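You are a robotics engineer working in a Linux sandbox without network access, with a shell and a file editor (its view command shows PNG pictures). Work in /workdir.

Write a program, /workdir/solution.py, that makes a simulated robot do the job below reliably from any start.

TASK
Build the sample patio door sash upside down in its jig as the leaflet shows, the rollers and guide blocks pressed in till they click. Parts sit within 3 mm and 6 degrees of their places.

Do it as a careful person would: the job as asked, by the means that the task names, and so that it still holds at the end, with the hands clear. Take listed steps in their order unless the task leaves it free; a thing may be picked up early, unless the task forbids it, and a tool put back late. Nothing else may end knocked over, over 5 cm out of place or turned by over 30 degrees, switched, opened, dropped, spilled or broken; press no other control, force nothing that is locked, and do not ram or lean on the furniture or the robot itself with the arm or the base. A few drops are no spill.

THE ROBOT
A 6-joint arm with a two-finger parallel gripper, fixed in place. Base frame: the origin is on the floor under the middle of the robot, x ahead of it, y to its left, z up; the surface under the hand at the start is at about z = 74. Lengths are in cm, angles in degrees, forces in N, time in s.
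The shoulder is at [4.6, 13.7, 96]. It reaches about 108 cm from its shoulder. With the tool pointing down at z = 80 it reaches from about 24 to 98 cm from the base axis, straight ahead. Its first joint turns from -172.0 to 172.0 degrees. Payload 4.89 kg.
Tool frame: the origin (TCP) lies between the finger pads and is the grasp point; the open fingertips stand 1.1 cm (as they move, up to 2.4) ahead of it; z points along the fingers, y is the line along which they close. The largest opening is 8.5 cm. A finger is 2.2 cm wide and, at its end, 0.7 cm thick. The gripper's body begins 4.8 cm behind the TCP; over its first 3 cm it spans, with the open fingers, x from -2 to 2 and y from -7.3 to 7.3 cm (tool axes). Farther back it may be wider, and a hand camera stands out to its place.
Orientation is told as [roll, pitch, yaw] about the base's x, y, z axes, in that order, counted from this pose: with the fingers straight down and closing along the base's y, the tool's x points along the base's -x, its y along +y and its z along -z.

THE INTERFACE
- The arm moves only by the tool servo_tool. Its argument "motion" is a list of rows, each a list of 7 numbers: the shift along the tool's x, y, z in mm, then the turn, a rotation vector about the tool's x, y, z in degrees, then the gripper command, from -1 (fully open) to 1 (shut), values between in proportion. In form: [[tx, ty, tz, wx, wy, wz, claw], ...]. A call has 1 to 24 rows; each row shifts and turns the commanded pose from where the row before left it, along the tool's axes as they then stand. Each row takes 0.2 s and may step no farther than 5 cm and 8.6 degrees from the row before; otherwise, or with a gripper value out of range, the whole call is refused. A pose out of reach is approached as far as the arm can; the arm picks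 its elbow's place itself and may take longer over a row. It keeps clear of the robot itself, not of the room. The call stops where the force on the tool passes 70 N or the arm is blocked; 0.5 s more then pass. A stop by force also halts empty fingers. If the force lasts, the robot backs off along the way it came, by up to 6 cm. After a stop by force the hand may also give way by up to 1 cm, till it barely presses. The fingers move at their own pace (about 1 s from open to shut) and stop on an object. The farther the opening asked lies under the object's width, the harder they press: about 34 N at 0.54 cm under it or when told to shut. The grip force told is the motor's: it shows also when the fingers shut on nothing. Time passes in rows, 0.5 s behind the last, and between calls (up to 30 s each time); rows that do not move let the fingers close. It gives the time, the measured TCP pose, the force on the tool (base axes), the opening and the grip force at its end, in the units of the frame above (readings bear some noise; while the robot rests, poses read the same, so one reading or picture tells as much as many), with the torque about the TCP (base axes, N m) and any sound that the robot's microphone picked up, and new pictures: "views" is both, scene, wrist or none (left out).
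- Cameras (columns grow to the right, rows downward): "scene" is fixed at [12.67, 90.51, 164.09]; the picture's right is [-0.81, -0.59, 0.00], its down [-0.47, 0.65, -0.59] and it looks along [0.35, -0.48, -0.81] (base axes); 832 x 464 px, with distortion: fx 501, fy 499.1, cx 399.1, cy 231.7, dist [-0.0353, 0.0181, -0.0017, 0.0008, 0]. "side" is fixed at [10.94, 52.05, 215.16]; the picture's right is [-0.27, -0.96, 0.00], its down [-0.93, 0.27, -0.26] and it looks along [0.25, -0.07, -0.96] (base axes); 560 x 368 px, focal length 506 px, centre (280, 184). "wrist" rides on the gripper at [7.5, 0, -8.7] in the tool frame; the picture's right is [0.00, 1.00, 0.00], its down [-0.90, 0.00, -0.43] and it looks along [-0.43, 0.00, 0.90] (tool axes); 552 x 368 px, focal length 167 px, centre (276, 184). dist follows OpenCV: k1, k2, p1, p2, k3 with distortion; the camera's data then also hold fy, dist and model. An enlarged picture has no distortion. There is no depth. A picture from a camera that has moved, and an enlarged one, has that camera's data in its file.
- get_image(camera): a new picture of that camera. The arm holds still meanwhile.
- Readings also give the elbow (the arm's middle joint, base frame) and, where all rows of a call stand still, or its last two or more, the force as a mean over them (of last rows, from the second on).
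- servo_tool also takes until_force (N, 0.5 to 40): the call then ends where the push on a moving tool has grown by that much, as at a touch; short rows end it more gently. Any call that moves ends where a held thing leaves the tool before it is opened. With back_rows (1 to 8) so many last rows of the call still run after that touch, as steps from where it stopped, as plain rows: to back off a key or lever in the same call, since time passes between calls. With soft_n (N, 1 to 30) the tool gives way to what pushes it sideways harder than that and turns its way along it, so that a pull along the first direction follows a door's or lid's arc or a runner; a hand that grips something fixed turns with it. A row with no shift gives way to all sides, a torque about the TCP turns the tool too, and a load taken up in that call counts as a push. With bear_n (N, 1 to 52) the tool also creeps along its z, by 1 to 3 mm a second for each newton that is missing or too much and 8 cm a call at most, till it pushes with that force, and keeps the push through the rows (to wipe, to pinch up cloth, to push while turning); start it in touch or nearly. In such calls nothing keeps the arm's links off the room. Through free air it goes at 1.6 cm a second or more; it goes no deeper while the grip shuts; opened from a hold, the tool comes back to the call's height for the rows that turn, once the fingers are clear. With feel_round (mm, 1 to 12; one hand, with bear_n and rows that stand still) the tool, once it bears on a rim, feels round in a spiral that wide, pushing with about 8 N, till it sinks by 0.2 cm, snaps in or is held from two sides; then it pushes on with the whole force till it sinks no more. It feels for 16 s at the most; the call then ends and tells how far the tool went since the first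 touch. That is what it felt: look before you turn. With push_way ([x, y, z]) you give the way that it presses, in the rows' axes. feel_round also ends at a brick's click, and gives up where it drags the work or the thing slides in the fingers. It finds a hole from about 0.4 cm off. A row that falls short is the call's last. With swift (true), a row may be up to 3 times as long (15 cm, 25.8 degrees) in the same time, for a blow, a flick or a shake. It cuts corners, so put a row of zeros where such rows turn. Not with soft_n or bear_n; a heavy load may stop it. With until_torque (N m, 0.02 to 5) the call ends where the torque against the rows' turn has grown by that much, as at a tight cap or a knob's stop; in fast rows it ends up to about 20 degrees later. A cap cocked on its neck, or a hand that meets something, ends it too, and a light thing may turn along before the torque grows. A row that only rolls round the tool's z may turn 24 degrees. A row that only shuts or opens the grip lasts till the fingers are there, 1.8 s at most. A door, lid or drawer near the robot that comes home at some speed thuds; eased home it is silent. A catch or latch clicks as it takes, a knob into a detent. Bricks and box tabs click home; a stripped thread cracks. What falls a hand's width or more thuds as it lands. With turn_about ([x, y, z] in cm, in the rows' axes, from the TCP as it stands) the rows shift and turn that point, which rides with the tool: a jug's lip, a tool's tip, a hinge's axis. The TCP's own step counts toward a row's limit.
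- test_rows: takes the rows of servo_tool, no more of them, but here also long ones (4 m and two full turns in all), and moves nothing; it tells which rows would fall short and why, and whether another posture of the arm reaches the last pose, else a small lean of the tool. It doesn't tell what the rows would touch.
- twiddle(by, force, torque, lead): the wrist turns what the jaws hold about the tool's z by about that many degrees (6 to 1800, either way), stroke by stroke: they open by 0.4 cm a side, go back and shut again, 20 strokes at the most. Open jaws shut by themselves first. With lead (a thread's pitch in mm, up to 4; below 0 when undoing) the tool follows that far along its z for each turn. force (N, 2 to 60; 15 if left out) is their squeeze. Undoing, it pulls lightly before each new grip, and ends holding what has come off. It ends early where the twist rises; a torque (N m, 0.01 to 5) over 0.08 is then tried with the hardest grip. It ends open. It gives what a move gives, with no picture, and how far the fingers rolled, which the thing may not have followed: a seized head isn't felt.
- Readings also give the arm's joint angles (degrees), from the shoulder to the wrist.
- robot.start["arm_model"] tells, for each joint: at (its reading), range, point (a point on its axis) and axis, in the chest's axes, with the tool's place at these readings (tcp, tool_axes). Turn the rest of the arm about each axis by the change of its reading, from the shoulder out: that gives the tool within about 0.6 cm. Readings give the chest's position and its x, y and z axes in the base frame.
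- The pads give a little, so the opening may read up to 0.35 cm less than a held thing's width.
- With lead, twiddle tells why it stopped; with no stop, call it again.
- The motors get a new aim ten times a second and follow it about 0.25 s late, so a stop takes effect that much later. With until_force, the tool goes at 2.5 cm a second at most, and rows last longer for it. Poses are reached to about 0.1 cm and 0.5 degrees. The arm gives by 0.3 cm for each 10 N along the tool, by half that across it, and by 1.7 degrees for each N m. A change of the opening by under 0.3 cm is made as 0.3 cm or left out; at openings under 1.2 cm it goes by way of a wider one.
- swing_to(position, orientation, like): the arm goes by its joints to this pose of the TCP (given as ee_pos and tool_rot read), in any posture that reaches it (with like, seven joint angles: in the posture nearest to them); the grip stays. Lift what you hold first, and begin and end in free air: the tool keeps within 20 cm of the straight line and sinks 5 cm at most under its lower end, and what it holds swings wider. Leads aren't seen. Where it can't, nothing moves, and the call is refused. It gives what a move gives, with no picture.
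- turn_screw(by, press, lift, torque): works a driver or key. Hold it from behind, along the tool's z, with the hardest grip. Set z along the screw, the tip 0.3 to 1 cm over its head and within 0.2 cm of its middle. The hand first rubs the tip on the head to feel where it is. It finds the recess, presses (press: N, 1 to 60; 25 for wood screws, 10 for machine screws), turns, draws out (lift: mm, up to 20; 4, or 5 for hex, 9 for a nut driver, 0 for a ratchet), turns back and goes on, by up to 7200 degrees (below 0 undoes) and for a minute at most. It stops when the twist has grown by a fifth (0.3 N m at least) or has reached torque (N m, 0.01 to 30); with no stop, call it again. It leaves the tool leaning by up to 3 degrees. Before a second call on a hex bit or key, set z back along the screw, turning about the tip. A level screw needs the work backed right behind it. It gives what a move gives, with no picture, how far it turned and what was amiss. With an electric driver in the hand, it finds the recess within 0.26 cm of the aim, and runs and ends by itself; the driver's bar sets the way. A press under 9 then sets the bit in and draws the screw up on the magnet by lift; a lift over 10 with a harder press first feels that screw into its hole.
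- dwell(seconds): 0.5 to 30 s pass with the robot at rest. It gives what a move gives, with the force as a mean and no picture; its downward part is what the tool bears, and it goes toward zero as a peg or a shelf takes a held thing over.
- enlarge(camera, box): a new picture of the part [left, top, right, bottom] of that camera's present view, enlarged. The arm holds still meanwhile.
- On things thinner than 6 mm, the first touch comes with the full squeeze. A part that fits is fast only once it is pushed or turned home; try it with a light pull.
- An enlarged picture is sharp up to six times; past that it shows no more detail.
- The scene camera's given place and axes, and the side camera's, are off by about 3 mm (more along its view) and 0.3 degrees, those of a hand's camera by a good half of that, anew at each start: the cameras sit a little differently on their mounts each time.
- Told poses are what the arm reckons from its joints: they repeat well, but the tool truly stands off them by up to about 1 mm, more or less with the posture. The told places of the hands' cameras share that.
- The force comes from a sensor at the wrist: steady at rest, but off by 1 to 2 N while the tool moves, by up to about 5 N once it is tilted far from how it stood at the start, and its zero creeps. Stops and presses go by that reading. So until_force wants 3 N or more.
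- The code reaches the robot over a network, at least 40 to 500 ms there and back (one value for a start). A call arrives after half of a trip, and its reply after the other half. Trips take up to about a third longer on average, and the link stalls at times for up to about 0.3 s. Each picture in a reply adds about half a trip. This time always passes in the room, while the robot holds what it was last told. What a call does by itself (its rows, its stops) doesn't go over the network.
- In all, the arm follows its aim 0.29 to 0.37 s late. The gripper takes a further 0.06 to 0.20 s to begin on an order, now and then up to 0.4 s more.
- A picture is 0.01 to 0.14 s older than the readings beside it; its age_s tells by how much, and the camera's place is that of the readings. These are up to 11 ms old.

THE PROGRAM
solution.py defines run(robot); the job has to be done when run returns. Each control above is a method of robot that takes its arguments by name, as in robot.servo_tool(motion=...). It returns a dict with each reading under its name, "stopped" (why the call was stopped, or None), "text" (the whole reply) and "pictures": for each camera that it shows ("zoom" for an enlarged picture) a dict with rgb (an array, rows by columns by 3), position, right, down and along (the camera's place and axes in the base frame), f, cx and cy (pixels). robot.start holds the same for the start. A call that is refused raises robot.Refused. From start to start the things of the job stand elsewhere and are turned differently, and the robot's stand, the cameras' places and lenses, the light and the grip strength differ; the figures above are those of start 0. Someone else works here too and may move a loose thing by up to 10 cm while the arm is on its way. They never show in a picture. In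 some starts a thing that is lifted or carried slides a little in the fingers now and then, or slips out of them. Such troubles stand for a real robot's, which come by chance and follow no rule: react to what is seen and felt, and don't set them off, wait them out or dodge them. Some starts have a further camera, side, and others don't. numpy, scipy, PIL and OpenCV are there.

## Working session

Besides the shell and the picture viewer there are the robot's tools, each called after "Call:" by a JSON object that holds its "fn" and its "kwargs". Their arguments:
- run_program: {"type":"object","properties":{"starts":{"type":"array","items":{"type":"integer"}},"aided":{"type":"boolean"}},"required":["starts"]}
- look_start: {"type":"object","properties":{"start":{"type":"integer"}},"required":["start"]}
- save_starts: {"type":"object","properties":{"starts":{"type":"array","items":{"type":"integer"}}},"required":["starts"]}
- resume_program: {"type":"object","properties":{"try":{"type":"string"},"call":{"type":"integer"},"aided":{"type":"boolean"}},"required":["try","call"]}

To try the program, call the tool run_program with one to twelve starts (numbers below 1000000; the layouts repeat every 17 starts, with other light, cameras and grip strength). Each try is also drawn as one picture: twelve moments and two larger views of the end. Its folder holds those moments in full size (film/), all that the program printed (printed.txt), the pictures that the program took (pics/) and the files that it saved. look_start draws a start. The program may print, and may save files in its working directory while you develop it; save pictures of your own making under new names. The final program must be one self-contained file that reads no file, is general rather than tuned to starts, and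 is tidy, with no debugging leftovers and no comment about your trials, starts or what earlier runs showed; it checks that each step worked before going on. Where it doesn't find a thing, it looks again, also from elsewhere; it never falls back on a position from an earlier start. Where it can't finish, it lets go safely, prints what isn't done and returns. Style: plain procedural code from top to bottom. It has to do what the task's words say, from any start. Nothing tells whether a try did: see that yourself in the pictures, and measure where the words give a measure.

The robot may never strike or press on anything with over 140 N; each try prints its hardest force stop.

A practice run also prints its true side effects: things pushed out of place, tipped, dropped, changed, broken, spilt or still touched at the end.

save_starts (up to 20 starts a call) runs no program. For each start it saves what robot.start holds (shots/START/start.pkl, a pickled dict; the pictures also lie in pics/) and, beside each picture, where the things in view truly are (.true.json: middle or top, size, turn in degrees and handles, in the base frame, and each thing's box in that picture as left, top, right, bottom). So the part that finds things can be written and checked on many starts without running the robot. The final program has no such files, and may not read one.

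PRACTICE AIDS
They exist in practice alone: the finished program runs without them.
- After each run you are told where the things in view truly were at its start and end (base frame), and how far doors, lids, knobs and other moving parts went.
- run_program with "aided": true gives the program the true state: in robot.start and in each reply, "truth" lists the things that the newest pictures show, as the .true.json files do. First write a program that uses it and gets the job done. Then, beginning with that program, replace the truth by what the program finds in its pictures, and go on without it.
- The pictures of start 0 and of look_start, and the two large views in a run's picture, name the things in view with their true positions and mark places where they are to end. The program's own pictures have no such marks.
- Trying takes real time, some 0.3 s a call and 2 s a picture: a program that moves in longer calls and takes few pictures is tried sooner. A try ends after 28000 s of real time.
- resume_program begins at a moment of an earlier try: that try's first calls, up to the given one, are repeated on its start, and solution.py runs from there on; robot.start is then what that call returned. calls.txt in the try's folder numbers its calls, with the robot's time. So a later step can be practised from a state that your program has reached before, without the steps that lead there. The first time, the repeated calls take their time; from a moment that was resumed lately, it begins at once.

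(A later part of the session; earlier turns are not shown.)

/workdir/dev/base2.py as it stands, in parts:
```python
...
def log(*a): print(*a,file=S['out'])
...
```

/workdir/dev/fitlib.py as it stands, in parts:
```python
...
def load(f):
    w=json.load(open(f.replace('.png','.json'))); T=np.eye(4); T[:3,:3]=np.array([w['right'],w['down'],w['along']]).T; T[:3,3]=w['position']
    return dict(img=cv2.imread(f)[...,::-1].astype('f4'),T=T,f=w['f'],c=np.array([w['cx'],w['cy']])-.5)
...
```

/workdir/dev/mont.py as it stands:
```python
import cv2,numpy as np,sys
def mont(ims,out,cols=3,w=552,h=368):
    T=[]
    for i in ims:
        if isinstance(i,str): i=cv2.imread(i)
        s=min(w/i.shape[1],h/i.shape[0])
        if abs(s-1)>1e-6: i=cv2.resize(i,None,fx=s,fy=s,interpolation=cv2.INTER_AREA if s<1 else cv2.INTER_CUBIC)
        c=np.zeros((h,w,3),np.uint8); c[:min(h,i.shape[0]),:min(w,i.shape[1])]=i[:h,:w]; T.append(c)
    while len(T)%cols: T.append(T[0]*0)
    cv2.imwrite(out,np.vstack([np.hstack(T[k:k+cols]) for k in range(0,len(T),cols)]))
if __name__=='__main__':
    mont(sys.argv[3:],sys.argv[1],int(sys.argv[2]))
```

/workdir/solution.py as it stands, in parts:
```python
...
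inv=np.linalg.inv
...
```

View /workdir/pics/m1.png

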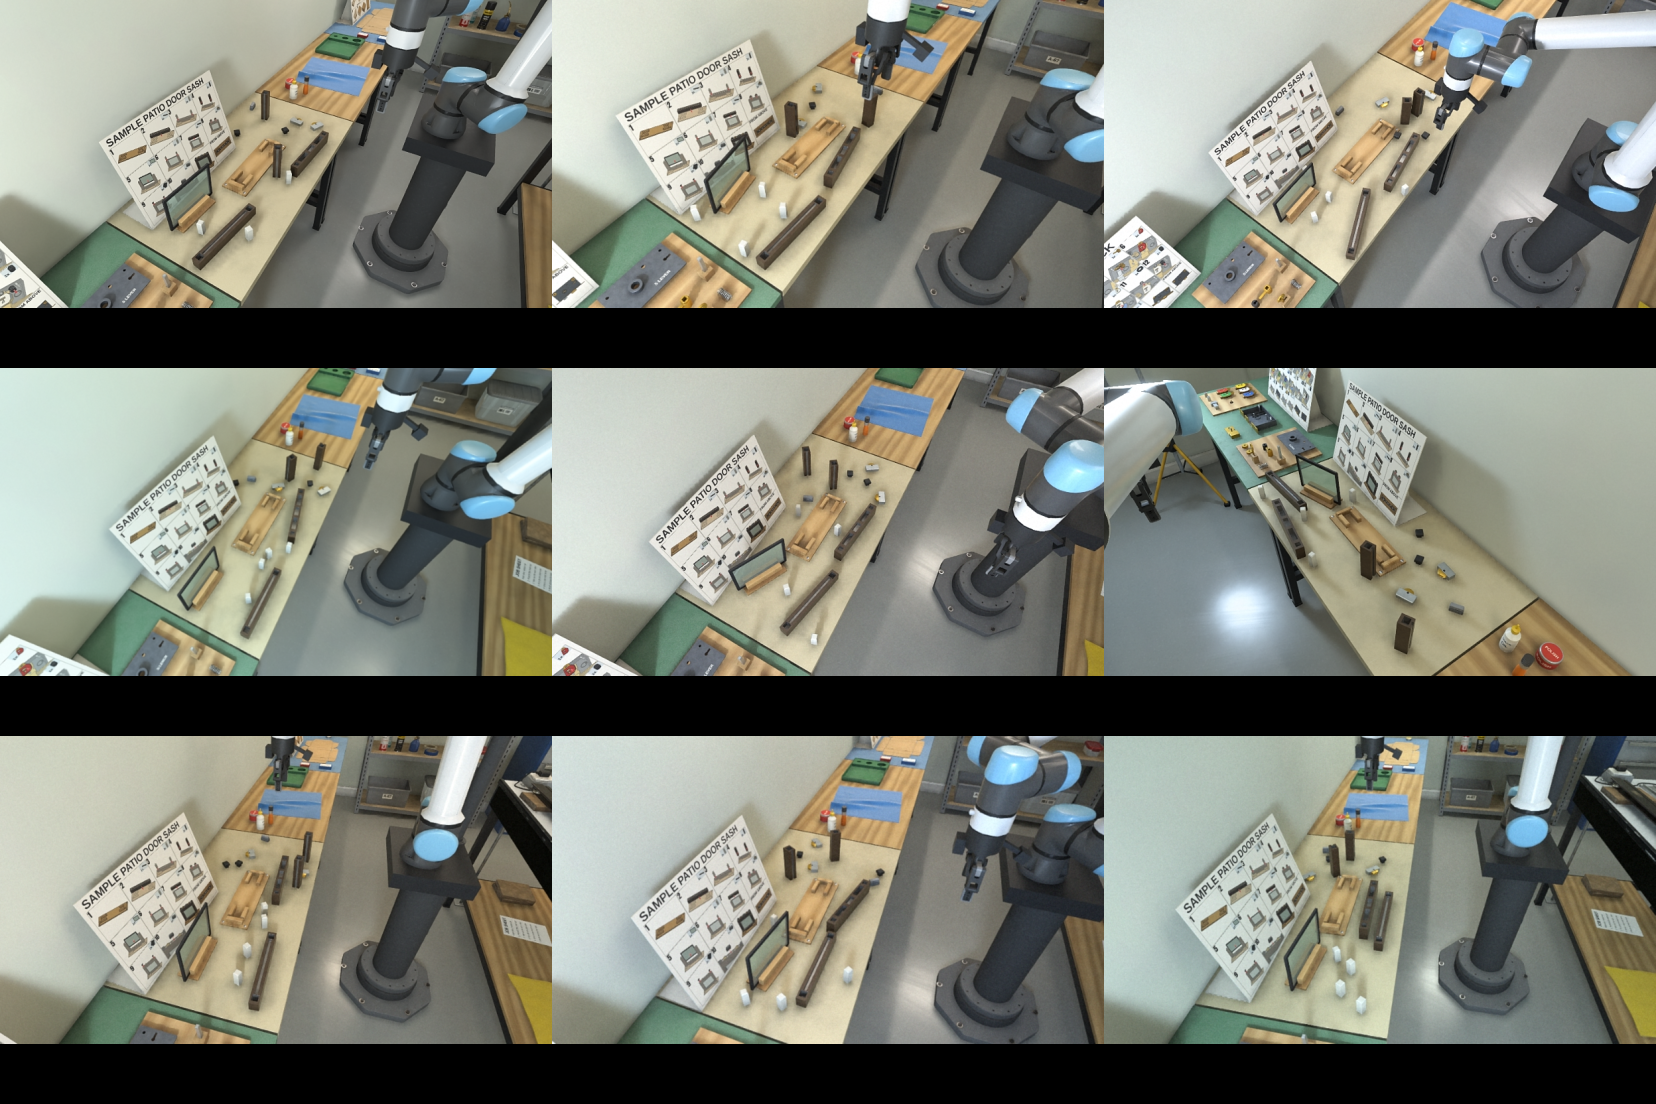

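```bash
cd /workdir; cat > dev/bench0.py <<'E'
import sys; sys.path.insert(0,'dev')
import numpy as np, cv2, pickle, json
from mont import mont
ims=[]
for s in range(17):
    st=pickle.load(open(f'shots/{s}/start.pkl','rb')); p=st['pictures']['scene']
    if s==0: print({k:v for k,v in p.items() if k!='rgb'}); print(st['arm_model'])
    X,Y=np.meshgrid(np.arange(25,120,.5),np.arange(-25,110,.5),indexing='ij')
    q=(np.stack([X,Y,X*0+74],-1)-p['position'])@np.array([p['right'],p['down'],p['along']]).T
    K=np.array([[p['f'],0,p['cx']-.5],[0,p.get('fy',p['f']),p['cy']-.5],[0,0,1]])
    uv=cv2.projectPoints(q.reshape(-1,3),np.zeros(3),np.zeros(3),K,np.array(p.get('dist',[0]*5),float))[0].reshape(*X.shape,2).astype('f4')
    o=cv2.remap(p['rgb'],uv[...,0],uv[...,1],cv2.INTER_LINEAR)
    ims.append(o[...,::-1])
    L=[t for c in ('scene','side','wrist') for t in json.load(open(f'shots/{s}/pics/000_{c}.true.json'))['things'] if 'leaf' in t['name'] or 'hold' in t['name']]
    print(s,[(t['name'],t['centre'],t['size'],t['yaw'],t['tilt']) for t in L[:2]])
mont(ims,'pics/m1.png',6,270,190)
E
python3 dev/bench0.py
```

```text
{'position': array([ 12.67,  90.51, 164.09]), 'right': array([-0.8091, -0.5877,  0.    ]), 'down': array([-0.4742,  0.6529, -0.5906]), 'along': array([ 0.347 , -0.4778, -0.807 ]), 'f': 501.0, 'cx': 399.1, 'cy': 231.7, 'fy': 499.1, 'dist': array([-0.0353,  0.0181, -0.0017,  0.0008,  0.    ]), 'model': 'radial', 'age_s': 0.1}
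{'at': [5.92, 8.27, 0.0, 93.03, 101.42, 90.17, 5.59], 'range': [[-170.0, 170.0], [-95.0, 112.0], [0.0, 0.0], [2.0, 164.0], [-66.0, 273.0], [-170.0, 170.0], [-175.0, 175.0]], 'point': [[6.0, 0.0, 0.0], [4.58, 13.73, 0.0], [4.58, 13.73, 0.0], [12.01, 1.33, 42.06], [50.24, 5.29, 34.38], [48.93, 17.92, 34.38], [58.91, 18.92, 24.4]], 'axis': [[0.0, 0.0, 1.0], [-0.1031, 0.9947, 0.0], [0.0, 0.0, 0.0], [-0.1031, 0.9947, 0.0], [0.1031, -0.9947, 0.0], [-0.9947, -0.1031, -0.0021], [0.0024, -0.0027, -1.0]], 'slides': [False, False, False, False, False, False, False], 'tcp': [58.94, 18.89, 10.19], 'tool_axes': [[-1.0, -0.0056, -0.0024], [-0.0056, 1.0, -0.0027], [0.0024, -0.0027, -1.0]]}
0 []
1 []
2 []
3 []
4 []
5 []
6 []
7 []
8 []
9 []
10 []
11 []
12 []
13 []
14 []
15 []
16 []
```

View /workdir/pics/m1.png

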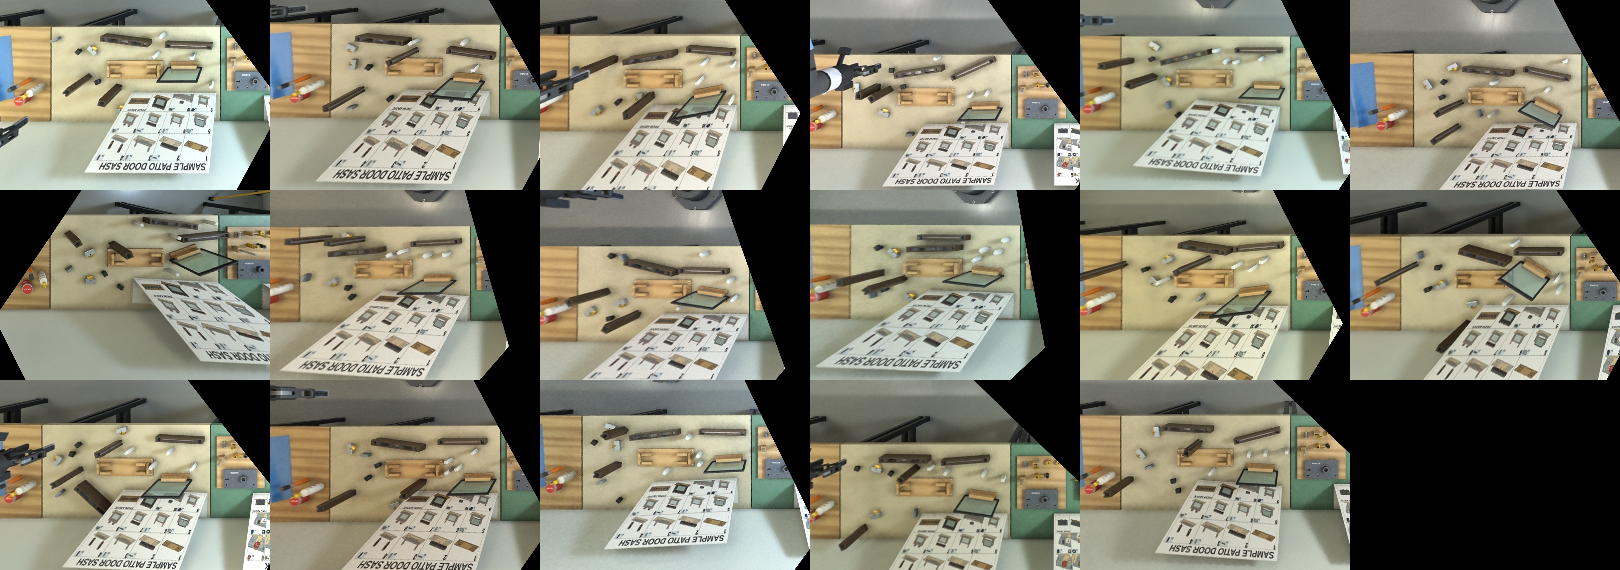

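```bash
cd /workdir
cat > src/a_geometry.py <<'E'
"""Builds the sample patio door sash upside down in its jig.

Lengths are in cm, angles in degrees. A pose is a 4 x 4 matrix. A box is a pose whose
axes are scaled by the box's half sizes.
"""
import itertools
from types import SimpleNamespace as Record

import cv2
import numpy as np
from numpy.linalg import inv, norm
from scipy.ndimage import gaussian_filter1d
from scipy.spatial.transform import Rotation

robot = None
arm = Record()
world = Record()


class Trouble(Exception):
    """A step did not go as planned."""


# ---------------------------------------------------------------- geometry

def frame(position=(0, 0, 0), turn=(0, 0, 0)):
    pose = np.eye(4)
    pose[:3, :3] = Rotation.from_rotvec(np.array(turn, float), degrees=True).as_matrix()
    pose[:3, 3] = position
    return pose


def turned(x=0, y=0, z=0):
    return frame(turn=(x, y, z))


def raised(pose, height):
    return frame((0, 0, height)) @ pose


def apply(pose, points):
    return np.asarray(points, float) @ pose[:3, :3].T + pose[:3, 3]


def unit(vectors):
    return vectors / np.maximum(norm(vectors, axis=-1, keepdims=True), 1e-9)


def turn_of(pose):
    return Rotation.from_matrix(pose[:3, :3]).as_rotvec(degrees=True)


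def apart(a, b):
    """Distance and angle between two poses."""
    return norm(a[:3, 3] - b[:3, 3]), norm(turn_of(inv(a) @ b))


def box(x, y, z):
    spans = np.array([x, y, z], float)
    return frame(spans.mean(1)) @ np.diag([*np.abs(spans[:, 1] - spans[:, 0]) / 2, 1])


def extent(boxes):
    return np.abs(boxes[..., :3, :3]).sum(-1)


def lowest(boxes):
    return (boxes[..., 2, 3] - extent(boxes)[..., 2]).min(-1)


def clearance(groups, obstacles, enough=4.0):
    """The least gap between each group of boxes and the obstacles, by separating axes."""
    least = np.full(len(groups), enough)
    rough = (np.abs(groups[:, :, None, :3, 3] - obstacles[:, :3, 3])
             - extent(groups)[:, :, None] - extent(obstacles)).max(-1)
    g, m, o = np.nonzero(rough < enough)
    a, b = groups[g, m], obstacles[o]
    edges = np.concatenate([a[:, :3, :3], b[:, :3, :3]], 2).transpose(0, 2, 1)
    crossed = np.cross(edges[:, :3, None], edges[:, None, 3:]).reshape(-1, 9, 3)
    axes = unit(np.concatenate([edges, crossed], 1))
    gaps = (np.abs(axes @ (a - b)[:, :3, 3:])[..., 0]
            - np.abs(axes @ edges.transpose(0, 2, 1)).sum(-1))
    gaps[norm(axes, axis=-1) < 0.5] = -np.inf
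    np.minimum.at(least, g, gaps.max(1, initial=-np.inf))
    return least


# ---------------------------------------------------------------- shapes
# A shape has edges (two ends and the normals of the two faces that meet there)
# and convex solids (sets of half spaces) that hide what lies behind them.

def rectangle(half_x, half_y, x=0):
    return np.array([[half_x, half_y], [-half_x, half_y], [-half_x, -half_y], [half_x, -half_y]]) + [x, 0]


def loft(*levels):
    """The convex solid through outlines that are given as (height, outline) from below."""
    rings = [np.c_[outline, np.full(len(outline), z)] for z, outline in levels]
    sides = [unit(np.cross(np.roll(a, -1, 0) - a, b - a)) for a, b in zip(rings, rings[1:])]
    up = np.tile([0, 0, 1.0], (len(rings[0]), 1))
    faces = [-up, *sides, up]
    edges = [np.stack([r, np.roll(r, -1, 0), faces[i], faces[i + 1]], 1) for i, r in enumerate(rings)]
    edges += [np.stack([a, b, n, np.roll(n, 1, 0)], 1) for a, b, n in zip(rings, rings[1:], sides)]
    normals = np.vstack([*sides, -up[:1], up[:1]])
    return Record(edges=np.vstack(edges), solids=[np.c_[normals, (normals @ np.vstack(rings).T).max(1)]])


def prism(outline, bottom, top):
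    return loft((bottom, outline), (top, outline))


def rim(outline, z):
    """The outline of an opening in the face at height z, which looks away from the middle."""
    ring = np.c_[outline, np.full(len(outline), z)]
    normal = np.tile([0, 0, np.sign(z)], (len(ring), 1))
    return Record(edges=np.stack([ring, np.roll(ring, -1, 0), normal, normal], 1), solids=[])


def join(*shapes):
    return Record(edges=np.vstack([s.edges for s in shapes]), solids=[h for s in shapes for h in s.solids])


def moved(shape, pose):
    edges = shape.edges @ pose[:3, :3].T
    edges[:, :2] += pose[:3, 3]
    return Record(edges=edges, solids=[h * [1, 1, 1, -1] @ inv(pose) * [1, 1, 1, -1] for h in shape.solids])


def solid_of(some_box):
    axes = unit(some_box[:3, :3].T)
    normals = np.vstack([axes, -axes])
    return np.c_[normals, normals @ some_box[:3, 3] + np.tile(norm(some_box[:3, :3], axis=0), 2)]
E
cat > src/b_arm.py <<'E'


# ---------------------------------------------------------------- the arm's geometry

POINTING_DOWN = turned(y=180)
UPPER_ARM, FOREARM, WRIST_ASIDE, WRIST_AHEAD, HAND_LENGTH = 42.5, 39.2, 13.35, 10.0, 24.2
JOINT_LOW = np.array([-165, -90, 18, -60, 25, -170])
JOINT_HIGH = np.array([165, 105, 158, 265, 155, 170])
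FULL_OPENING = 8.52


def spin(axis, angles):
    poses = np.tile(np.eye(4), (len(angles), 1, 1))
    poses[:, :3, :3] = Rotation.from_euler(axis, angles[:, None], degrees=True).as_matrix()
    return poses


def link_frames(joints):
    """Frames of forearm, first wrist link, second wrist link and tool for rows of joint angles."""
    j = np.atleast_2d(joints).T
    elbow = frame(arm.shoulder) @ spin('z', j[0]) @ spin('y', j[1]) @ frame((0, 0, UPPER_ARM)) @ spin('y', j[2])
    first = elbow @ frame((0, 0, FOREARM)) @ spin('y', -j[3])
    second = first @ frame((WRIST_AHEAD, WRIST_ASIDE, 0)) @ spin('x', 90 - j[4])
    tool = second @ spin('z', -j[5]) @ frame((0, 0, -HAND_LENGTH)) @ POINTING_DOWN
    return elbow, first, second, tool


def joints_for(poses):
    """Joint angles for tool poses, with the elbow up, and whether each pose is in reach."""
    poses = np.reshape(poses, (-1, 4, 4))
    wrist = poses[:, :3, 3] - HAND_LENGTH * poses[:, :3, 2] - arm.shoulder
    radius = np.sqrt(np.maximum((wrist[:, :2] ** 2).sum(1) - WRIST_ASIDE ** 2, 1))
    pan = np.degrees(np.arctan2(wrist[:, 1], wrist[:, 0]) - np.arctan2(WRIST_ASIDE, radius))
    rest = spin('z', -pan) @ poses @ POINTING_DOWN
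    pitch = np.arctan2(rest[:, 0, 2], rest[:, 2, 2])
    roll = np.arcsin(np.clip(-rest[:, 1, 2], -1, 1))
    twist = np.arctan2(rest[:, 1, 0], rest[:, 1, 1])
    out, up = radius - WRIST_AHEAD * np.cos(pitch), wrist[:, 2] + WRIST_AHEAD * np.sin(pitch)
    bend = np.arccos(np.clip((out ** 2 + up ** 2 - UPPER_ARM ** 2 - FOREARM ** 2) / (2 * UPPER_ARM * FOREARM), -1, 1))
    lean = np.arctan2(out, up) - np.arctan2(FOREARM * np.sin(bend), UPPER_ARM + FOREARM * np.cos(bend))
    joints = np.c_[pan, np.degrees(np.c_[lean, bend, lean + bend - pitch, np.pi / 2 - roll, -twist])]
    return joints, ((joints > JOINT_LOW) & (joints < JOINT_HIGH)).all(1)


def fingertip(opening):
    """How far the fingertips stand ahead of the TCP."""
    return np.sqrt(5.715 ** 2 - (opening / 2 - 0.55) ** 2) - 3.27


def hand_boxes(opening):
    tip, half = fingertip(opening), opening / 2
    boxes = [box((-2, 2), np.array([-1, 1]) * max(half + 3.2, 6.6), (-10, tip - 6.2)),
             box((-3.9, 3.9), (-4.3, 4.3), (-16, -6.8)),
             box((3, 10.5), (-2, 2), (-14.5, -8.2)),
             box((-7, -3), (-2.5, 2.5), (-14, -6.8))]
    for side in (-1, 1):
        boxes += [box((-1.1, 1.1), side * (half + np.array([0, 0.8])), (tip - 1.9, tip)),
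                  box((-1.3, 1.3), side * (half + np.array([0, 1.6])), (tip - 3.6, tip - 1.9)),
                  box((-2, 2), side * (half + np.array([0, 3.1])), (tip - 6.2, tip - 3.6))]
    return np.array(boxes)


def arm_boxes(joints, carried):
    """The boxes of the arm's outer links and of what rides on the tool, for rows of joint angles."""
    elbow, first, second, tool = link_frames(joints)
    links = [elbow @ box((-5.5, 5.5), (-5, 6.5), (-6, FOREARM + 5)),
             first @ box((-5, 5), (-6, WRIST_ASIDE + 5), (-5, 5)),
             first @ box((-7, WRIST_AHEAD + 5), (WRIST_ASIDE - 5, WRIST_ASIDE + 5), (-5, 5)),
             second @ box((-5, 5), (-5, 5), (-10, 7))]
    return np.concatenate([np.stack(links, 1), tool[:, None] @ carried], 1)


def carried_boxes():
    hand = hand_boxes(arm.opening)
    return np.concatenate([hand, arm.hold @ arm.load.kind.boxes]) if arm.load else hand


def obstacles(*ignored):
    things = [t for t in world.things if not any(t is other for other in (arm.load, *ignored))]
    return np.concatenate([world.keep_out] + [t.pose @ t.kind.boxes for t in things])


# ---------------------------------------------------------------- moving

def told_pose(reply):
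    pose = frame(reply['ee_pos'])
    pose[:3, :3] = Rotation.from_euler('xyz', reply['tool_rot'], degrees=True).as_matrix()
    return pose @ POINTING_DOWN


def line(start, end, step):
    """Poses from start to end, at most step apart and within the turn that a row allows."""
    distance, angle = apart(start, end)
    count = int(max(1, np.ceil(distance / step), np.ceil(angle / 8)))
    change = inv(start) @ end
    return [start @ frame(change[:3, 3] * k / count, turn_of(change) * k / count) for k in range(1, count + 1)]


def follow(poses, **options):
    """Leads the tool through the poses, one to a row. Tells whether it came to the last."""
    for first in range(0, len(poses), 24):
        rows, aims = [], [arm.aim]
        for pose in poses[first:first + 24]:
            change = inv(aims[-1]) @ pose
            shift, turn = np.round(change[:3, 3], 2), np.round(turn_of(change), 1)
            rows.append([float(v) for v in (*shift * 10, *turn, arm.claw)])
            aims.append(aims[-1] @ frame(shift, turn))
        arm.reply = robot.servo_tool(motion=rows, **options)
        note('  servo', len(rows), options, brief(arm.reply))  #DEV
        if arm.reply['stopped']:
            arm.aim = told_pose(arm.reply)
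            return False
        arm.aim = aims[-1]
    return True


def move(*poses, step=2.0, **options):
    """Moves along straight lines."""
    return follow([p for a, b in zip((arm.aim, *poses), poses) for p in line(a, b, step)], **options)


def set_opening(opening):
    arm.claw = float(np.clip(1 - 2 * opening / FULL_OPENING, -1, 1))
    follow([arm.aim])
    arm.opening = arm.reply['gripper_width']


def sweep(a, b, step):
    """Joint angles from a to b, so close that the tool moves about step from one to the next."""
    coarse = link_frames(np.linspace(a, b, 5))[3]
    shifts, turns = zip(*map(apart, coarse, coarse[1:]))
    return np.linspace(a, b, 1 + int(max(1, np.ceil(4 * max(max(shifts) / step, max(turns) / (1.8 * step))))))


def route(goal):
    """Joint angles at the corners of a clear way to the goal pose, or None."""
    around, carried = obstacles(), carried_boxes()

    def room(joints):
        boxes = arm_boxes(joints, carried)
        return np.minimum(clearance(boxes, around), lowest(boxes) - world.top)

    def above(pose):
        inward = unit((arm.shoulder - pose[:3, 3]) * [1, 1, 0])
        joints, reached = joints_for([frame(inward * back + [0, 0, up]) @ pose
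                                      for back in (0, 8, 20) for up in (0, 4, 8, 13, 19, 26, 36)])
        return joints[reached | (np.arange(len(joints)) == 0)]

    starts, ends = above(arm.aim), above(goal)
    nodes = np.vstack([starts, ends])
    places, free = link_frames(nodes)[3][:, :3, 3], room(nodes)
    last = len(starts)
    known = {}

    def clear(a, b, margin):
        if (a, b) not in known:
            joints = sweep(nodes[a], nodes[b], 1.5)
            known[a, b] = room(joints), link_frames(joints)[3][:, :3, 3]
        gaps, spots = known[a, b]
        near_ends = [min(free[end], margin) - 0.3 + 0.15 * norm(spots - places[end], axis=1) for end in (0, last)]
        return (gaps >= np.minimum(margin, np.minimum(*near_ends))).all()

    ways = [(0, a, b, last) for a in range(last) for b in range(last, len(nodes))]
    ways.sort(key=lambda way: norm(np.diff(places[list(way)], axis=0), axis=1).sum())
    for margin in (3.0, 1.5):
        for way in ways:
            legs = [(a, b) for a, b in zip(way, way[1:]) if a != b]
            if all(clear(a, b, margin) for a, b in sorted(legs, key=lambda leg: leg not in known)):
                return [nodes[0]] + [nodes[b] for _, b in legs]
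    return None


def travel(goal):
    corners = route(goal)
    if corners is None:
        raise Trouble('no clear way for the arm')
    poses = []
    for a, b in zip(corners, corners[1:]):
        leg = list(link_frames(sweep(a, b, 4.2)[1:])[3])
        poses += leg + leg[-1:]
    if not follow(poses):
        raise Trouble('the arm was stopped on its way')
E
cat > dev/hooks.py <<'E'


import time as _time
np.set_printoptions(precision=2, suppress=True, linewidth=200)
_log = Record(f=None, t0=_time.process_time())
def note(*a):
    if _log.f is None: _log.f = open('o.txt', 'w', buffering=1)
    print('[%.0f]' % (_time.process_time() - _log.t0), *[('%.2f' % v if isinstance(v, float) else v) for v in a], file=_log.f)
def brief(r):
    ex = [l for l in r['text'].split('\n') if l.split(':')[0] not in ('time','ee_pos','tool_rot','ft_force','torque','gripper_width','gripper_force','joint angles','elbow','chest position','chest axes','mean force',"joints allow a turn about the tool's z of") and not l.startswith('stopped')]
    return 't%s %s %s F%s w%s %s %s' % (r['time'], r['ee_pos'], r['tool_rot'], r['ft_force'], r['gripper_width'], (r['stopped'] or '')[:90], ' '.join(ex))
def show(T):
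    return '%s %s' % (np.round(T[:3, 3], 2), np.round(Rotation.from_matrix(T[:3, :3]).as_euler('xyz', degrees=True), 1))
def keep(name, obj):
    import pickle; pickle.dump(obj, open(name + '.pkl', 'wb'))
E
cat > dev/build.py <<'E'
import sys,glob,re
final='--final' in sys.argv; args=[a for a in sys.argv[1:] if not a.startswith('--')]
out='solution.py'
for a in sys.argv:
    if a.startswith('--out='): out=a[6:]
src=''.join(open(f).read() for f in sorted(glob.glob('/workdir/src/*.py')))
if final: src=''.join(l for l in src.splitlines(True) if not l.rstrip().endswith('#DEV'))
else: src+=open('/workdir/dev/hooks.py').read()+''.join('\n\n'+open(a).read() for a in args)
open('/workdir/'+out,'w').write(src); compile(src,out,'exec'); print(out,len(src.splitlines()),'lines')
E
ls runs/011_start0 runs/011_start0/pics | head -40; cat runs/011_start0/pics/$(ls runs/011_start0/pics | grep zoom.json | head -1); grep -l leaflet -r shots/*/pics/*.true.json | wc -l; grep -h -o '"name": "[a-z ]*"' -r shots/*/pics/*.true.json | sort | uniq -c; tail -30 runs/010_start0/o.txt | cut -c1-200
```

```text
runs/011_start0:
calls.txt
film
film.png
o.txt
pics
printed.txt
solution.py

runs/011_start0/pics:
000_scene.json
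000_scene.png
000_side.json
000_side.png
000_wrist.json
000_wrist.png
004_wrist.json
004_wrist.png
015_zoom.json
015_zoom.png
023_wrist.json
023_wrist.png
034_zoom.json
034_zoom.png
041_wrist.json
041_wrist.png
053_zoom.json
053_zoom.png
059_wrist.json
059_wrist.png
071_zoom.json
071_zoom.png
078_wrist.json
078_wrist.png
089_zoom.json
089_zoom.png
095_wrist.json
095_wrist.png
103_zoom.json
103_zoom.png
{"position": [58.57, 35.02, 89.13], "right": [-1.0, 0.0016, -0.0017], "down": [0.0007, 0.9028, 0.4301], "along": [0.0023, 0.4301, -0.9028], "f": 500.6, "cx": 276.0, "cy": 131.6, "age_s": 0.035}0
     51 "name": "acrylic pane"
    204 "name": "corner peg"
     51 "name": "dust seal"
    102 "name": "guide block"
     51 "name": "head rail"
     21 "name": "oil bottle"
     51 "name": "roller rail"
    102 "name": "sash roller"
    102 "name": "sash stile"
     21 "name": "track brush"tail: cannot open 'runs/010_start0/o.txt' for reading: No such file or directory
```

```bash
cd /workdir; cat > src/c_vision.py <<'E'


# ---------------------------------------------------------------- pictures

NOMINAL_MOUNT = frame((7.5, 0, -8.75), (0, -25.5, 0)) @ turned(z=90)


def view_of(picture, on_hand):
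    """A picture with its camera. For the hand's camera it also holds where the tool was."""
    told = frame(picture['position'])
    told[:3, :3] = Rotation.from_matrix(np.array([picture[k] for k in ('right', 'down', 'along')]).T).as_matrix()
    return Record(image=picture['rgb'].astype('f4'), told=told, on_hand=on_hand,
                  focal=np.array([picture['f'], picture.get('fy', picture['f'])]),
                  centre=np.array([picture['cx'], picture['cy']]) - 0.5, dist=picture.get('dist'),
                  tool=told @ inv(NOMINAL_MOUNT), opening=arm.opening)


def camera_of(view):
    return view.told @ (arm.mount_error if view.on_hand else world.scene_error)


def project(view, points, camera=None):
    camera = camera_of(view) if camera is None else camera
    local = (points - camera[:3, 3]) @ camera[:3, :3]
    flat = local[..., :2] / np.maximum(local[..., 2:], 1e-3)
    if view.dist is not None:
        r2 = (flat ** 2).sum(-1, keepdims=True)
        flat = flat * (1 + view.dist[0] * r2 + view.dist[1] * r2 ** 2)
    return flat * view.focal + view.centre


def sample(image, pixels, outside=np.nan):
    pixels = pixels.astype('f4')
    return cv2.remap(image, pixels[..., 0], pixels[..., 1], cv2.INTER_LINEAR, borderValue=(outside,) * 4)


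def photo(zoom=1.75, middle=None):
    """An enlarged picture from the hand's camera, around a point or of all ahead of the fingers."""
    whole = view_of(robot.start['pictures']['wrist'], True)
    size = np.array(whole.image.shape[1::-1])
    half = size / zoom / 2
    pixel = np.array([size[0] / 2, 0])
    if middle is not None:
        pixel = project(whole, np.asarray(middle), arm.aim @ NOMINAL_MOUNT)
    pixel = np.clip(pixel, half, size - half)
    reply = robot.enlarge(camera='wrist', box=[int(v) for v in (*pixel - half, *pixel + half)])
    world.truth = reply.get('truth')  #DEV
    return view_of(reply['pictures']['zoom'], True)
E
cat > dev/lib.py <<'E'
import sys,glob,pickle,json,os
sys.path.insert(0,'/workdir/dev')
for _f in sorted(glob.glob('/workdir/src/*.py'))+['/workdir/dev/hooks.py']: exec(compile(open(_f).read(),_f,'exec'))
def note(*a): print(*[('%.2f' % v if isinstance(v, float) else v) for v in a])
from mont import mont
arm.opening=8.52; arm.mount_error=np.eye(4); world.scene_error=np.eye(4); arm.shoulder=np.array([6,0,96.]); arm.load=None; world.top=74.
def load(f,on_hand=True,opening=8.52):
    p=json.load(open(f.replace('.png','.json'))); p['rgb']=cv2.imread(f)[...,::-1]; v=view_of(p,on_hand); v.opening=opening; return v
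def start(s): return pickle.load(open(f'/workdir/shots/{s}/start.pkl','rb'))
def truth(s): return json.load(open(f'/workdir/shots/{s%17}/pics/000_scene.true.json'))['things']
def bgr(i): return np.ascontiguousarray(np.nan_to_num(i).clip(0,255).astype('u1')[...,::-1])
E
cat > dev/t1.py <<'E'
exec(open('/workdir/dev/lib.py').read())
print(NOMINAL_MOUNT)
for s in range(17):
    st=start(s); T=told_pose(st); q,ok=joints_for(T); ja=np.delete(st['joint angles'],2)
    v=view_of(st['pictures']['scene'],False)
    X,Y=np.meshgrid(np.arange(25,120,.25),np.arange(-25,110,.25),indexing='ij')
    o=np.log(sample(v.image,project(v,np.stack([X,Y,X*0+74],-1)))+10); o=cv2.GaussianBlur(np.nan_to_num(o),(0,0),1.5)
    gx=norm(np.gradient(o,axis=0),axis=2); gy=norm(np.gradient(o,axis=1),axis=2)
    a=np.median(gx[:,140:400],1); x0=a[:160].argmax()
    b=np.median(gy[x0+8:x0+120],0); y0=b[:200].argmax(); y1=b[380:500].argmax()+380
    a=np.median(gx[:,y0+10:y0+130],1); x1=a[x0+150:x0+230].argmax()+x0+150
    m=np.median(o[x0:x1,y0:y1].reshape(-1,3),0)
    print(s,np.abs(q[0]-ja).max().round(2),np.round(apart(link_frames(q)[3][0],T),3),X[x0,0],X[x1,0]-X[x0,0],Y[0,y0],Y[0,y1]-Y[0,y0],m-m[1],np.exp(m[1]))
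E
python3 dev/t1.py
```

```text
[[ 0.   -0.9  -0.43  7.5 ]
 [ 1.    0.    0.    0.  ]
 [ 0.   -0.43  0.9  -8.75]
 [ 0.    0.    0.    1.  ]]
0 0.08 [0. 0.] 38.0 46.0 0.75 83.75 [ 0.03  0.   -0.19] 208.91133
1 0.06 [0. 0.] 36.5 56.0 5.5 83.75 [ 0.06  0.   -0.18] 175.14716
2 0.05 [0. 0.] 42.0 48.75 -10.5 85.0 [ 0.08  0.   -0.21] 183.50809
3 0.1 [0. 0.] 52.0 48.0 -9.0 84.0 [ 0.06  0.   -0.16] 195.07117
4 0.12 [0. 0.] 43.0 47.5 -4.5 84.0 [ 0.02  0.   -0.2 ] 181.49663
5 0.04 [0. 0.] 51.75 47.0 6.75 83.5 [ 0.07  0.   -0.19] 173.27493
6 0.07 [0. 0.] 37.25 48.0 0.25 83.5 [ 0.04  0.   -0.18] 154.47327
7 0.1 [0. 0.] 43.0 48.0 -10.0 84.5 [ 0.08  0.   -0.22] 168.40364
8 0.05 [0. 0.] 53.0 48.0 -6.0 85.0 [ 0.07  0.   -0.19] 182.39954
9 0.12 [0. 0.] 42.25 54.5 -4.75 84.25 [-0.    0.   -0.16] 179.33725
10 0.1 [0. 0.] 47.25 48.0 -4.0 83.75 [ 0.06  0.   -0.27] 184.4708
11 0.1 [0. 0.] 46.75 46.5 0.5 84.0 [ 0.05  0.   -0.2 ] 174.93597
12 0.16 [0. 0.] 46.25 48.0 -4.0 83.5 [ 0.05  0.   -0.22] 180.61269
13 0.12 [0. 0.] 47.75 48.25 5.0 84.75 [ 0.11  0.   -0.26] 154.74257
14 0.1 [0. 0.] 42.5 47.25 -3.75 83.5 [ 0.03  0.   -0.17] 185.85255
15 0.07 [0. 0.] 56.0 48.75 -10.0 84.75 [ 0.05  0.   -0.24] 161.34535
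16 0.08 [0. 0.] 42.25 47.75 -4.5 84.25 [ 0.06  0.   -0.2 ] 166.94754
```

```bash
cd /workdir; cat > src/d_survey.py <<'E'


# ---------------------------------------------------------------- finding the bench

BENCH_DEPTH, BENCH_WIDTH = 48, 84
BENCH_TINT = np.array([0.05, -0.2])


def tints(image):
    """Brightness, red over green and blue over green, all as logarithms."""
    logs = np.log(image + 10)
    return np.stack([logs.mean(-1), logs[..., 0] - logs[..., 1], logs[..., 2] - logs[..., 1]], -1)


def grid(pose, half_x, half_y, cell):
    x, y = np.meshgrid(*[np.arange(-half + cell / 2, half, cell) for half in (half_x, half_y)], indexing='ij')
    return apply(pose, np.stack([x, y, 0 * x], -1))


def find_bench(view):
    """The pose of the middle of the beige bench top; its x points to the wall."""
    outline = np.zeros((BENCH_DEPTH + 8, BENCH_WIDTH + 8), 'f4')
    outline[4:-4, 4:-4] = 1
    front, sides = np.zeros_like(outline), np.zeros_like(outline)
    front[3:5, 4:-4] = 0.5 / BENCH_WIDTH
    sides[4:-4, [3, 4, -5, -4]] = 0.25 / BENCH_DEPTH
    patch = outline / outline.sum() - 0.5 * (1 - outline) / (1 - outline).sum()
    best = (-np.inf, None)
    for yaw in range(-15, 16, 3):
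        points = grid(frame((60, 0, world.top), (0, 0, yaw)), 70, 120, 1)
        seen = tints(sample(view.image, project(view, points)))
        beige = np.nan_to_num(np.exp(-(((seen[..., 1:] - BENCH_TINT) / 0.11) ** 2).sum(-1) / 2)).astype('f4')
        steps = [np.minimum(np.nan_to_num(norm(np.gradient(seen, axis=k), axis=-1)), 0.15).astype('f4') for k in (0, 1)]
        score = cv2.filter2D(beige, -1, patch) + cv2.filter2D(steps[0], -1, 2 * front) + cv2.filter2D(steps[1], -1, 2 * sides)
        if score.max() > best[0]:
            best = (score.max(), frame(points.reshape(-1, 3)[score.argmax()] - [0.5, 0.5, 0], (0, 0, yaw)))
    note('bench', float(best[0]), show(best[1]))  #DEV
    return best[1]


def camera_poses(target, distance, leans, yaws):
    """Tool poses that put the target straight ahead of the camera, leaning away from the robot."""
    outward = unit((target - arm.shoulder) * [1, 1, 0])
    axis = np.cross(outward, [0, 0, 1])
    return [frame(target, axis * lean) @ turned(z=yaw) @ POINTING_DOWN @ frame(-NOMINAL_MOUNT[:3, 3] - [0, 0, distance])
            for lean in leans for yaw in yaws]


def first_clear(poses, margin):
    joints, reached = joints_for(poses)
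    boxes = arm_boxes(joints, carried_boxes())
    good = reached & (clearance(boxes, obstacles()) > margin) & (lowest(boxes) > world.top + margin)
    return poses[good.argmax()] if good.any() else None


def survey_views():
    """Pictures of the whole bench from above."""
    views = []
    spots = [(-12, -32), (4, -26), (-14, -8), (2, 2), (-12, 16), (0, 26), (-14, 36)]
    spots = [apply(world.bench, (*spot, 0)) for spot in spots]
    if norm(spots[-1] - arm.aim[:3, 3]) < norm(spots[0] - arm.aim[:3, 3]):
        spots.reverse()
    for spot in spots:
        pose = first_clear([p for lean in range(0, 50, 5) for far in (42, 47, 52) for p in camera_poses(spot, far, [lean], [0])], 3)
        if pose is not None:
            travel(pose)
            views.append(photo())
    return views
E
cat > dev/t1.py <<'E'
exec(open('/workdir/dev/lib.py').read())
for s in range(17):
    st=start(s); v=view_of(st['pictures']['scene'],False)
    b=find_bench(v); print(b[:2,3]-[24,42])
E
time python3 dev/t1.py | paste - -
cat > dev/m_survey.py <<'E'
def run(the_robot):
    global robot
    robot=the_robot; st=robot.start
    arm.reply=st; arm.aim=told_pose(st); arm.claw=-1.; arm.opening=8.52; arm.load=None; arm.mount_error=np.eye(4); arm.shoulder=np.array([6,0,96.])
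    world.top=74.; world.scene_error=np.eye(4); world.things=[]
    world.bench=find_bench(view_of(st['pictures']['scene'],False))
    world.keep_out=world.bench@np.array([box((22,60),(-200,200),(-74,150)),box((5,24),(-5,100),(0,31)),box((-24,24),(-100,100),(0,18))])
    V=survey_views()
    for v in V: note(show(v.tool))
E
python3 dev/build.py dev/m_survey.py
```

```text
bench 1.10 [62. 43. 74.] [0. 0. 0.]	[38.  1.]
bench 1.13 [61. 47. 74.] [0. 0. 0.]	[37.  5.]
bench 1.00 [66. 32. 74.] [0. 0. 0.]	[ 42. -10.]
bench 1.14 [76. 33. 74.] [0. 0. 0.]	[52. -9.]
bench 1.09 [67. 38. 74.] [0. 0. 0.]	[43. -4.]
bench 1.16 [76. 49. 74.] [0. 0. 0.]	[52.  7.]
bench 1.05 [61. 42. 74.] [0. 0. 0.]	[37.  0.]
bench 1.05 [67. 32. 74.] [0. 0. 0.]	[ 43. -10.]
bench 1.06 [77. 36. 74.] [0. 0. 0.]	[53. -6.]
bench 1.09 [66. 37. 74.] [0. 0. 0.]	[42. -5.]
bench 0.99 [71. 38. 74.] [0. 0. 0.]	[47. -4.]
bench 1.05 [71. 43. 74.] [0. 0. 0.]	[47.  1.]
bench 1.14 [70. 38. 74.] [0. 0. 0.]	[46. -4.]
bench 0.95 [72. 47. 74.] [0. 0. 0.]	[48.  5.]
bench 1.18 [66. 38. 74.] [0. 0. 0.]	[42. -4.]
bench 1.04 [80. 32. 74.] [0. 0. 0.]	[ 56. -10.]
bench 1.13 [66. 38. 74.] [0. 0. 0.]	[42. -4.]
solution.py 456 lines
real	0m2.417s
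user	0m2.533s
sys	0m0.068s
```

Call:
{"fn": "run_program", "kwargs": {"starts": [0,15]}}

```text
start 0: the program ran to its end; ended at 19 s after 14 calls; force stops 0; side effects: none; picture: runs/012_start0/film.png
truly, at the start (base frame, cm): head rail middle [46.0, 69.7, 75.6], turned -92.0 degrees; corner peg middle [51.1, 71.7, 76.5], turned 2.0 degrees; corner peg middle [50.3, 53.8, 76.5], turned 32.0 degrees; corner peg middle [41.0, 56.9, 76.5], turned -129.0 degrees; corner peg middle [64.7, 80.7, 76.5], turned 114.0 degrees; sash stile middle [62.5, 19.0, 80.0], turned -43.0 degrees; sash stile middle [67.4, 34.1, 80.0], turned 73.0 degrees; acrylic pane middle [57.2, 67.4, 81.5], turned -90.0 degrees; roller rail middle [43.3, 39.2, 76.2], turned -97.0 degrees; dust seal middle [43.3, 3.6, 75.2], turned -63.0 degrees; sash roller middle [48.5, 21.9, 74.7], turned -135.0 degrees; guide block middle [64.1, 24.6, 75.1], turned 112.0 degrees; sash roller middle [78.2, 35.8, 74.7], turned -90.0 degrees; guide block middle [49.2, 15.1, 75.1], turned 136.0 degrees; oil bottle middle [67.0, -4.3, 78.9], turned -90.0 degrees; track brush middle [63.7, -10.3, 78.3], turned -90.0 degrees
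truly, at the end (base frame, cm): head rail middle [46.0, 69.7, 75.6], turned -92.0 degrees; corner peg middle [51.1, 71.7, 76.5], turned 2.0 degrees; corner peg middle [50.3, 53.8, 76.5], turned 32.0 degrees; corner peg middle [41.0, 56.9, 76.5], turned -129.0 degrees; corner peg middle [64.7, 80.7, 76.5], turned 114.0 degrees; sash stile middle [62.5, 19.0, 80.0], turned -43.0 degrees; sash stile middle [67.4, 34.1, 80.0], turned 73.0 degrees; acrylic pane middle [57.2, 67.4, 81.5], turned -90.0 degrees; roller rail middle [43.3, 39.2, 76.2], turned -97.0 degrees; dust seal middle [43.3, 3.6, 75.2], turned -63.0 degrees; sash roller middle [48.5, 21.9, 74.7], turned -135.0 degrees; guide block middle [64.1, 24.6, 75.1], turned 112.0 degrees; sash roller middle [78.2, 35.8, 74.7], turned -90.0 degrees; guide block middle [49.2, 15.1, 75.1], turned 136.0 degrees; pane holder middle [57.4, 67.4, 75.5], turned -90.0 degrees; square spindle middle [53.5, 91.3, 78.5], turned -90.0 degrees

start 15: the program ran to its end; ended at 16 s after 14 calls; force stops 0; side effects: none; picture: runs/012_start15/film.png
truly, at the start (base frame, cm): head rail middle [64.6, 53.3, 75.6], turned -86.0 degrees; corner peg middle [67.5, 36.9, 76.5], turned -174.0 degrees; corner peg middle [70.6, 62.5, 76.5], turned 157.0 degrees; corner peg middle [72.9, 71.9, 76.5], turned 4.0 degrees; corner peg middle [69.8, 44.6, 76.5], turned 144.0 degrees; sash stile middle [98.7, 2.4, 80.0], turned -154.0 degrees; sash stile middle [69.1, 28.3, 80.0], turned -130.0 degrees; acrylic pane middle [83.1, 61.1, 81.5], turned -98.0 degrees; roller rail middle [63.6, 24.1, 76.2], turned -91.0 degrees; dust seal middle [90.9, 28.4, 75.2], turned -1.0 degrees; sash roller middle [69.1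, 9.2, 74.7], turned -102.0 degrees; guide block middle [68.8, -0.1, 75.1], turned -17.0 degrees; sash roller middle [91.7, 8.4, 74.7], turned -78.0 degrees; guide block middle [71.2, 16.5, 75.1], turned -34.0 degrees
truly, at the end (base frame, cm): head rail middle [64.6, 53.3, 75.6], turned -86.0 degrees; corner peg middle [67.5, 36.9, 76.5], turned -174.0 degrees; corner peg middle [70.6, 62.5, 76.5], turned 157.0 degrees; corner peg middle [72.9, 71.9, 76.5], turned 4.0 degrees; corner peg middle [69.8, 44.6, 76.5], turned 144.0 degrees; sash stile middle [98.7, 2.4, 80.0], turned -154.0 degrees; sash stile middle [69.1, 28.3, 80.0], turned -130.0 degrees; acrylic pane middle [83.1, 61.1, 81.5], turned -98.0 degrees; roller rail middle [63.6, 24.1, 76.2], turned -91.0 degrees; dust seal middle [90.9, 28.4, 75.2], turned -1.0 degrees; sash roller middle [69.1, 9.2, 74.7], turned -102.0 degrees; guide block middle [68.8, -0.1, 75.1], turned -17.0 degrees; sash roller middle [91.7, 8.4, 74.7], turned -78.0 degrees; guide block middle [71.2, 16.5, 75.1], turned -34.0 degrees; square spindle middle [73.5, 81.3, 78.5], turned -90.0 degrees; pane holder middle [83.3, 61.0, 75.5], turned -98.0 degrees
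```

```bash
cd /workdir; cut -c1-150 runs/012_start15/o.txt | tail -8; python3 dev/mont.py pics/m1.png 3 runs/012_start15/pics/*zoom.png $(ls runs/012_start0/pics/*zoom.png | sed -n '4p;6p')
```

```text
[0]   servo 5 {} t15.4 [67.71, 61.38, 107.36] [11.2, -9.8, -1.0] F[0.4, -0.2, -0.4] w8.5  
[0] [ 75.52   0.01 107.28] [-179.9    0.   179.9]
[0] [ 88.58   5.8  107.8 ] [179.7   5.1 179.8]
[0] [ 73.51  24.02 107.28] [179.9  -0.1 179.7]
[0] [ 83.41  31.27 112.87] [175.9   8.9 179.8]
[0] [ 73.22  46.22 107.67] [176.8   4.3 179.8]
[0] [ 78.31  50.74 107.3 ] [167.4  15.8 178.1]
[0] [ 67.74  61.4  107.37] [168.7   9.8 178.9]
```

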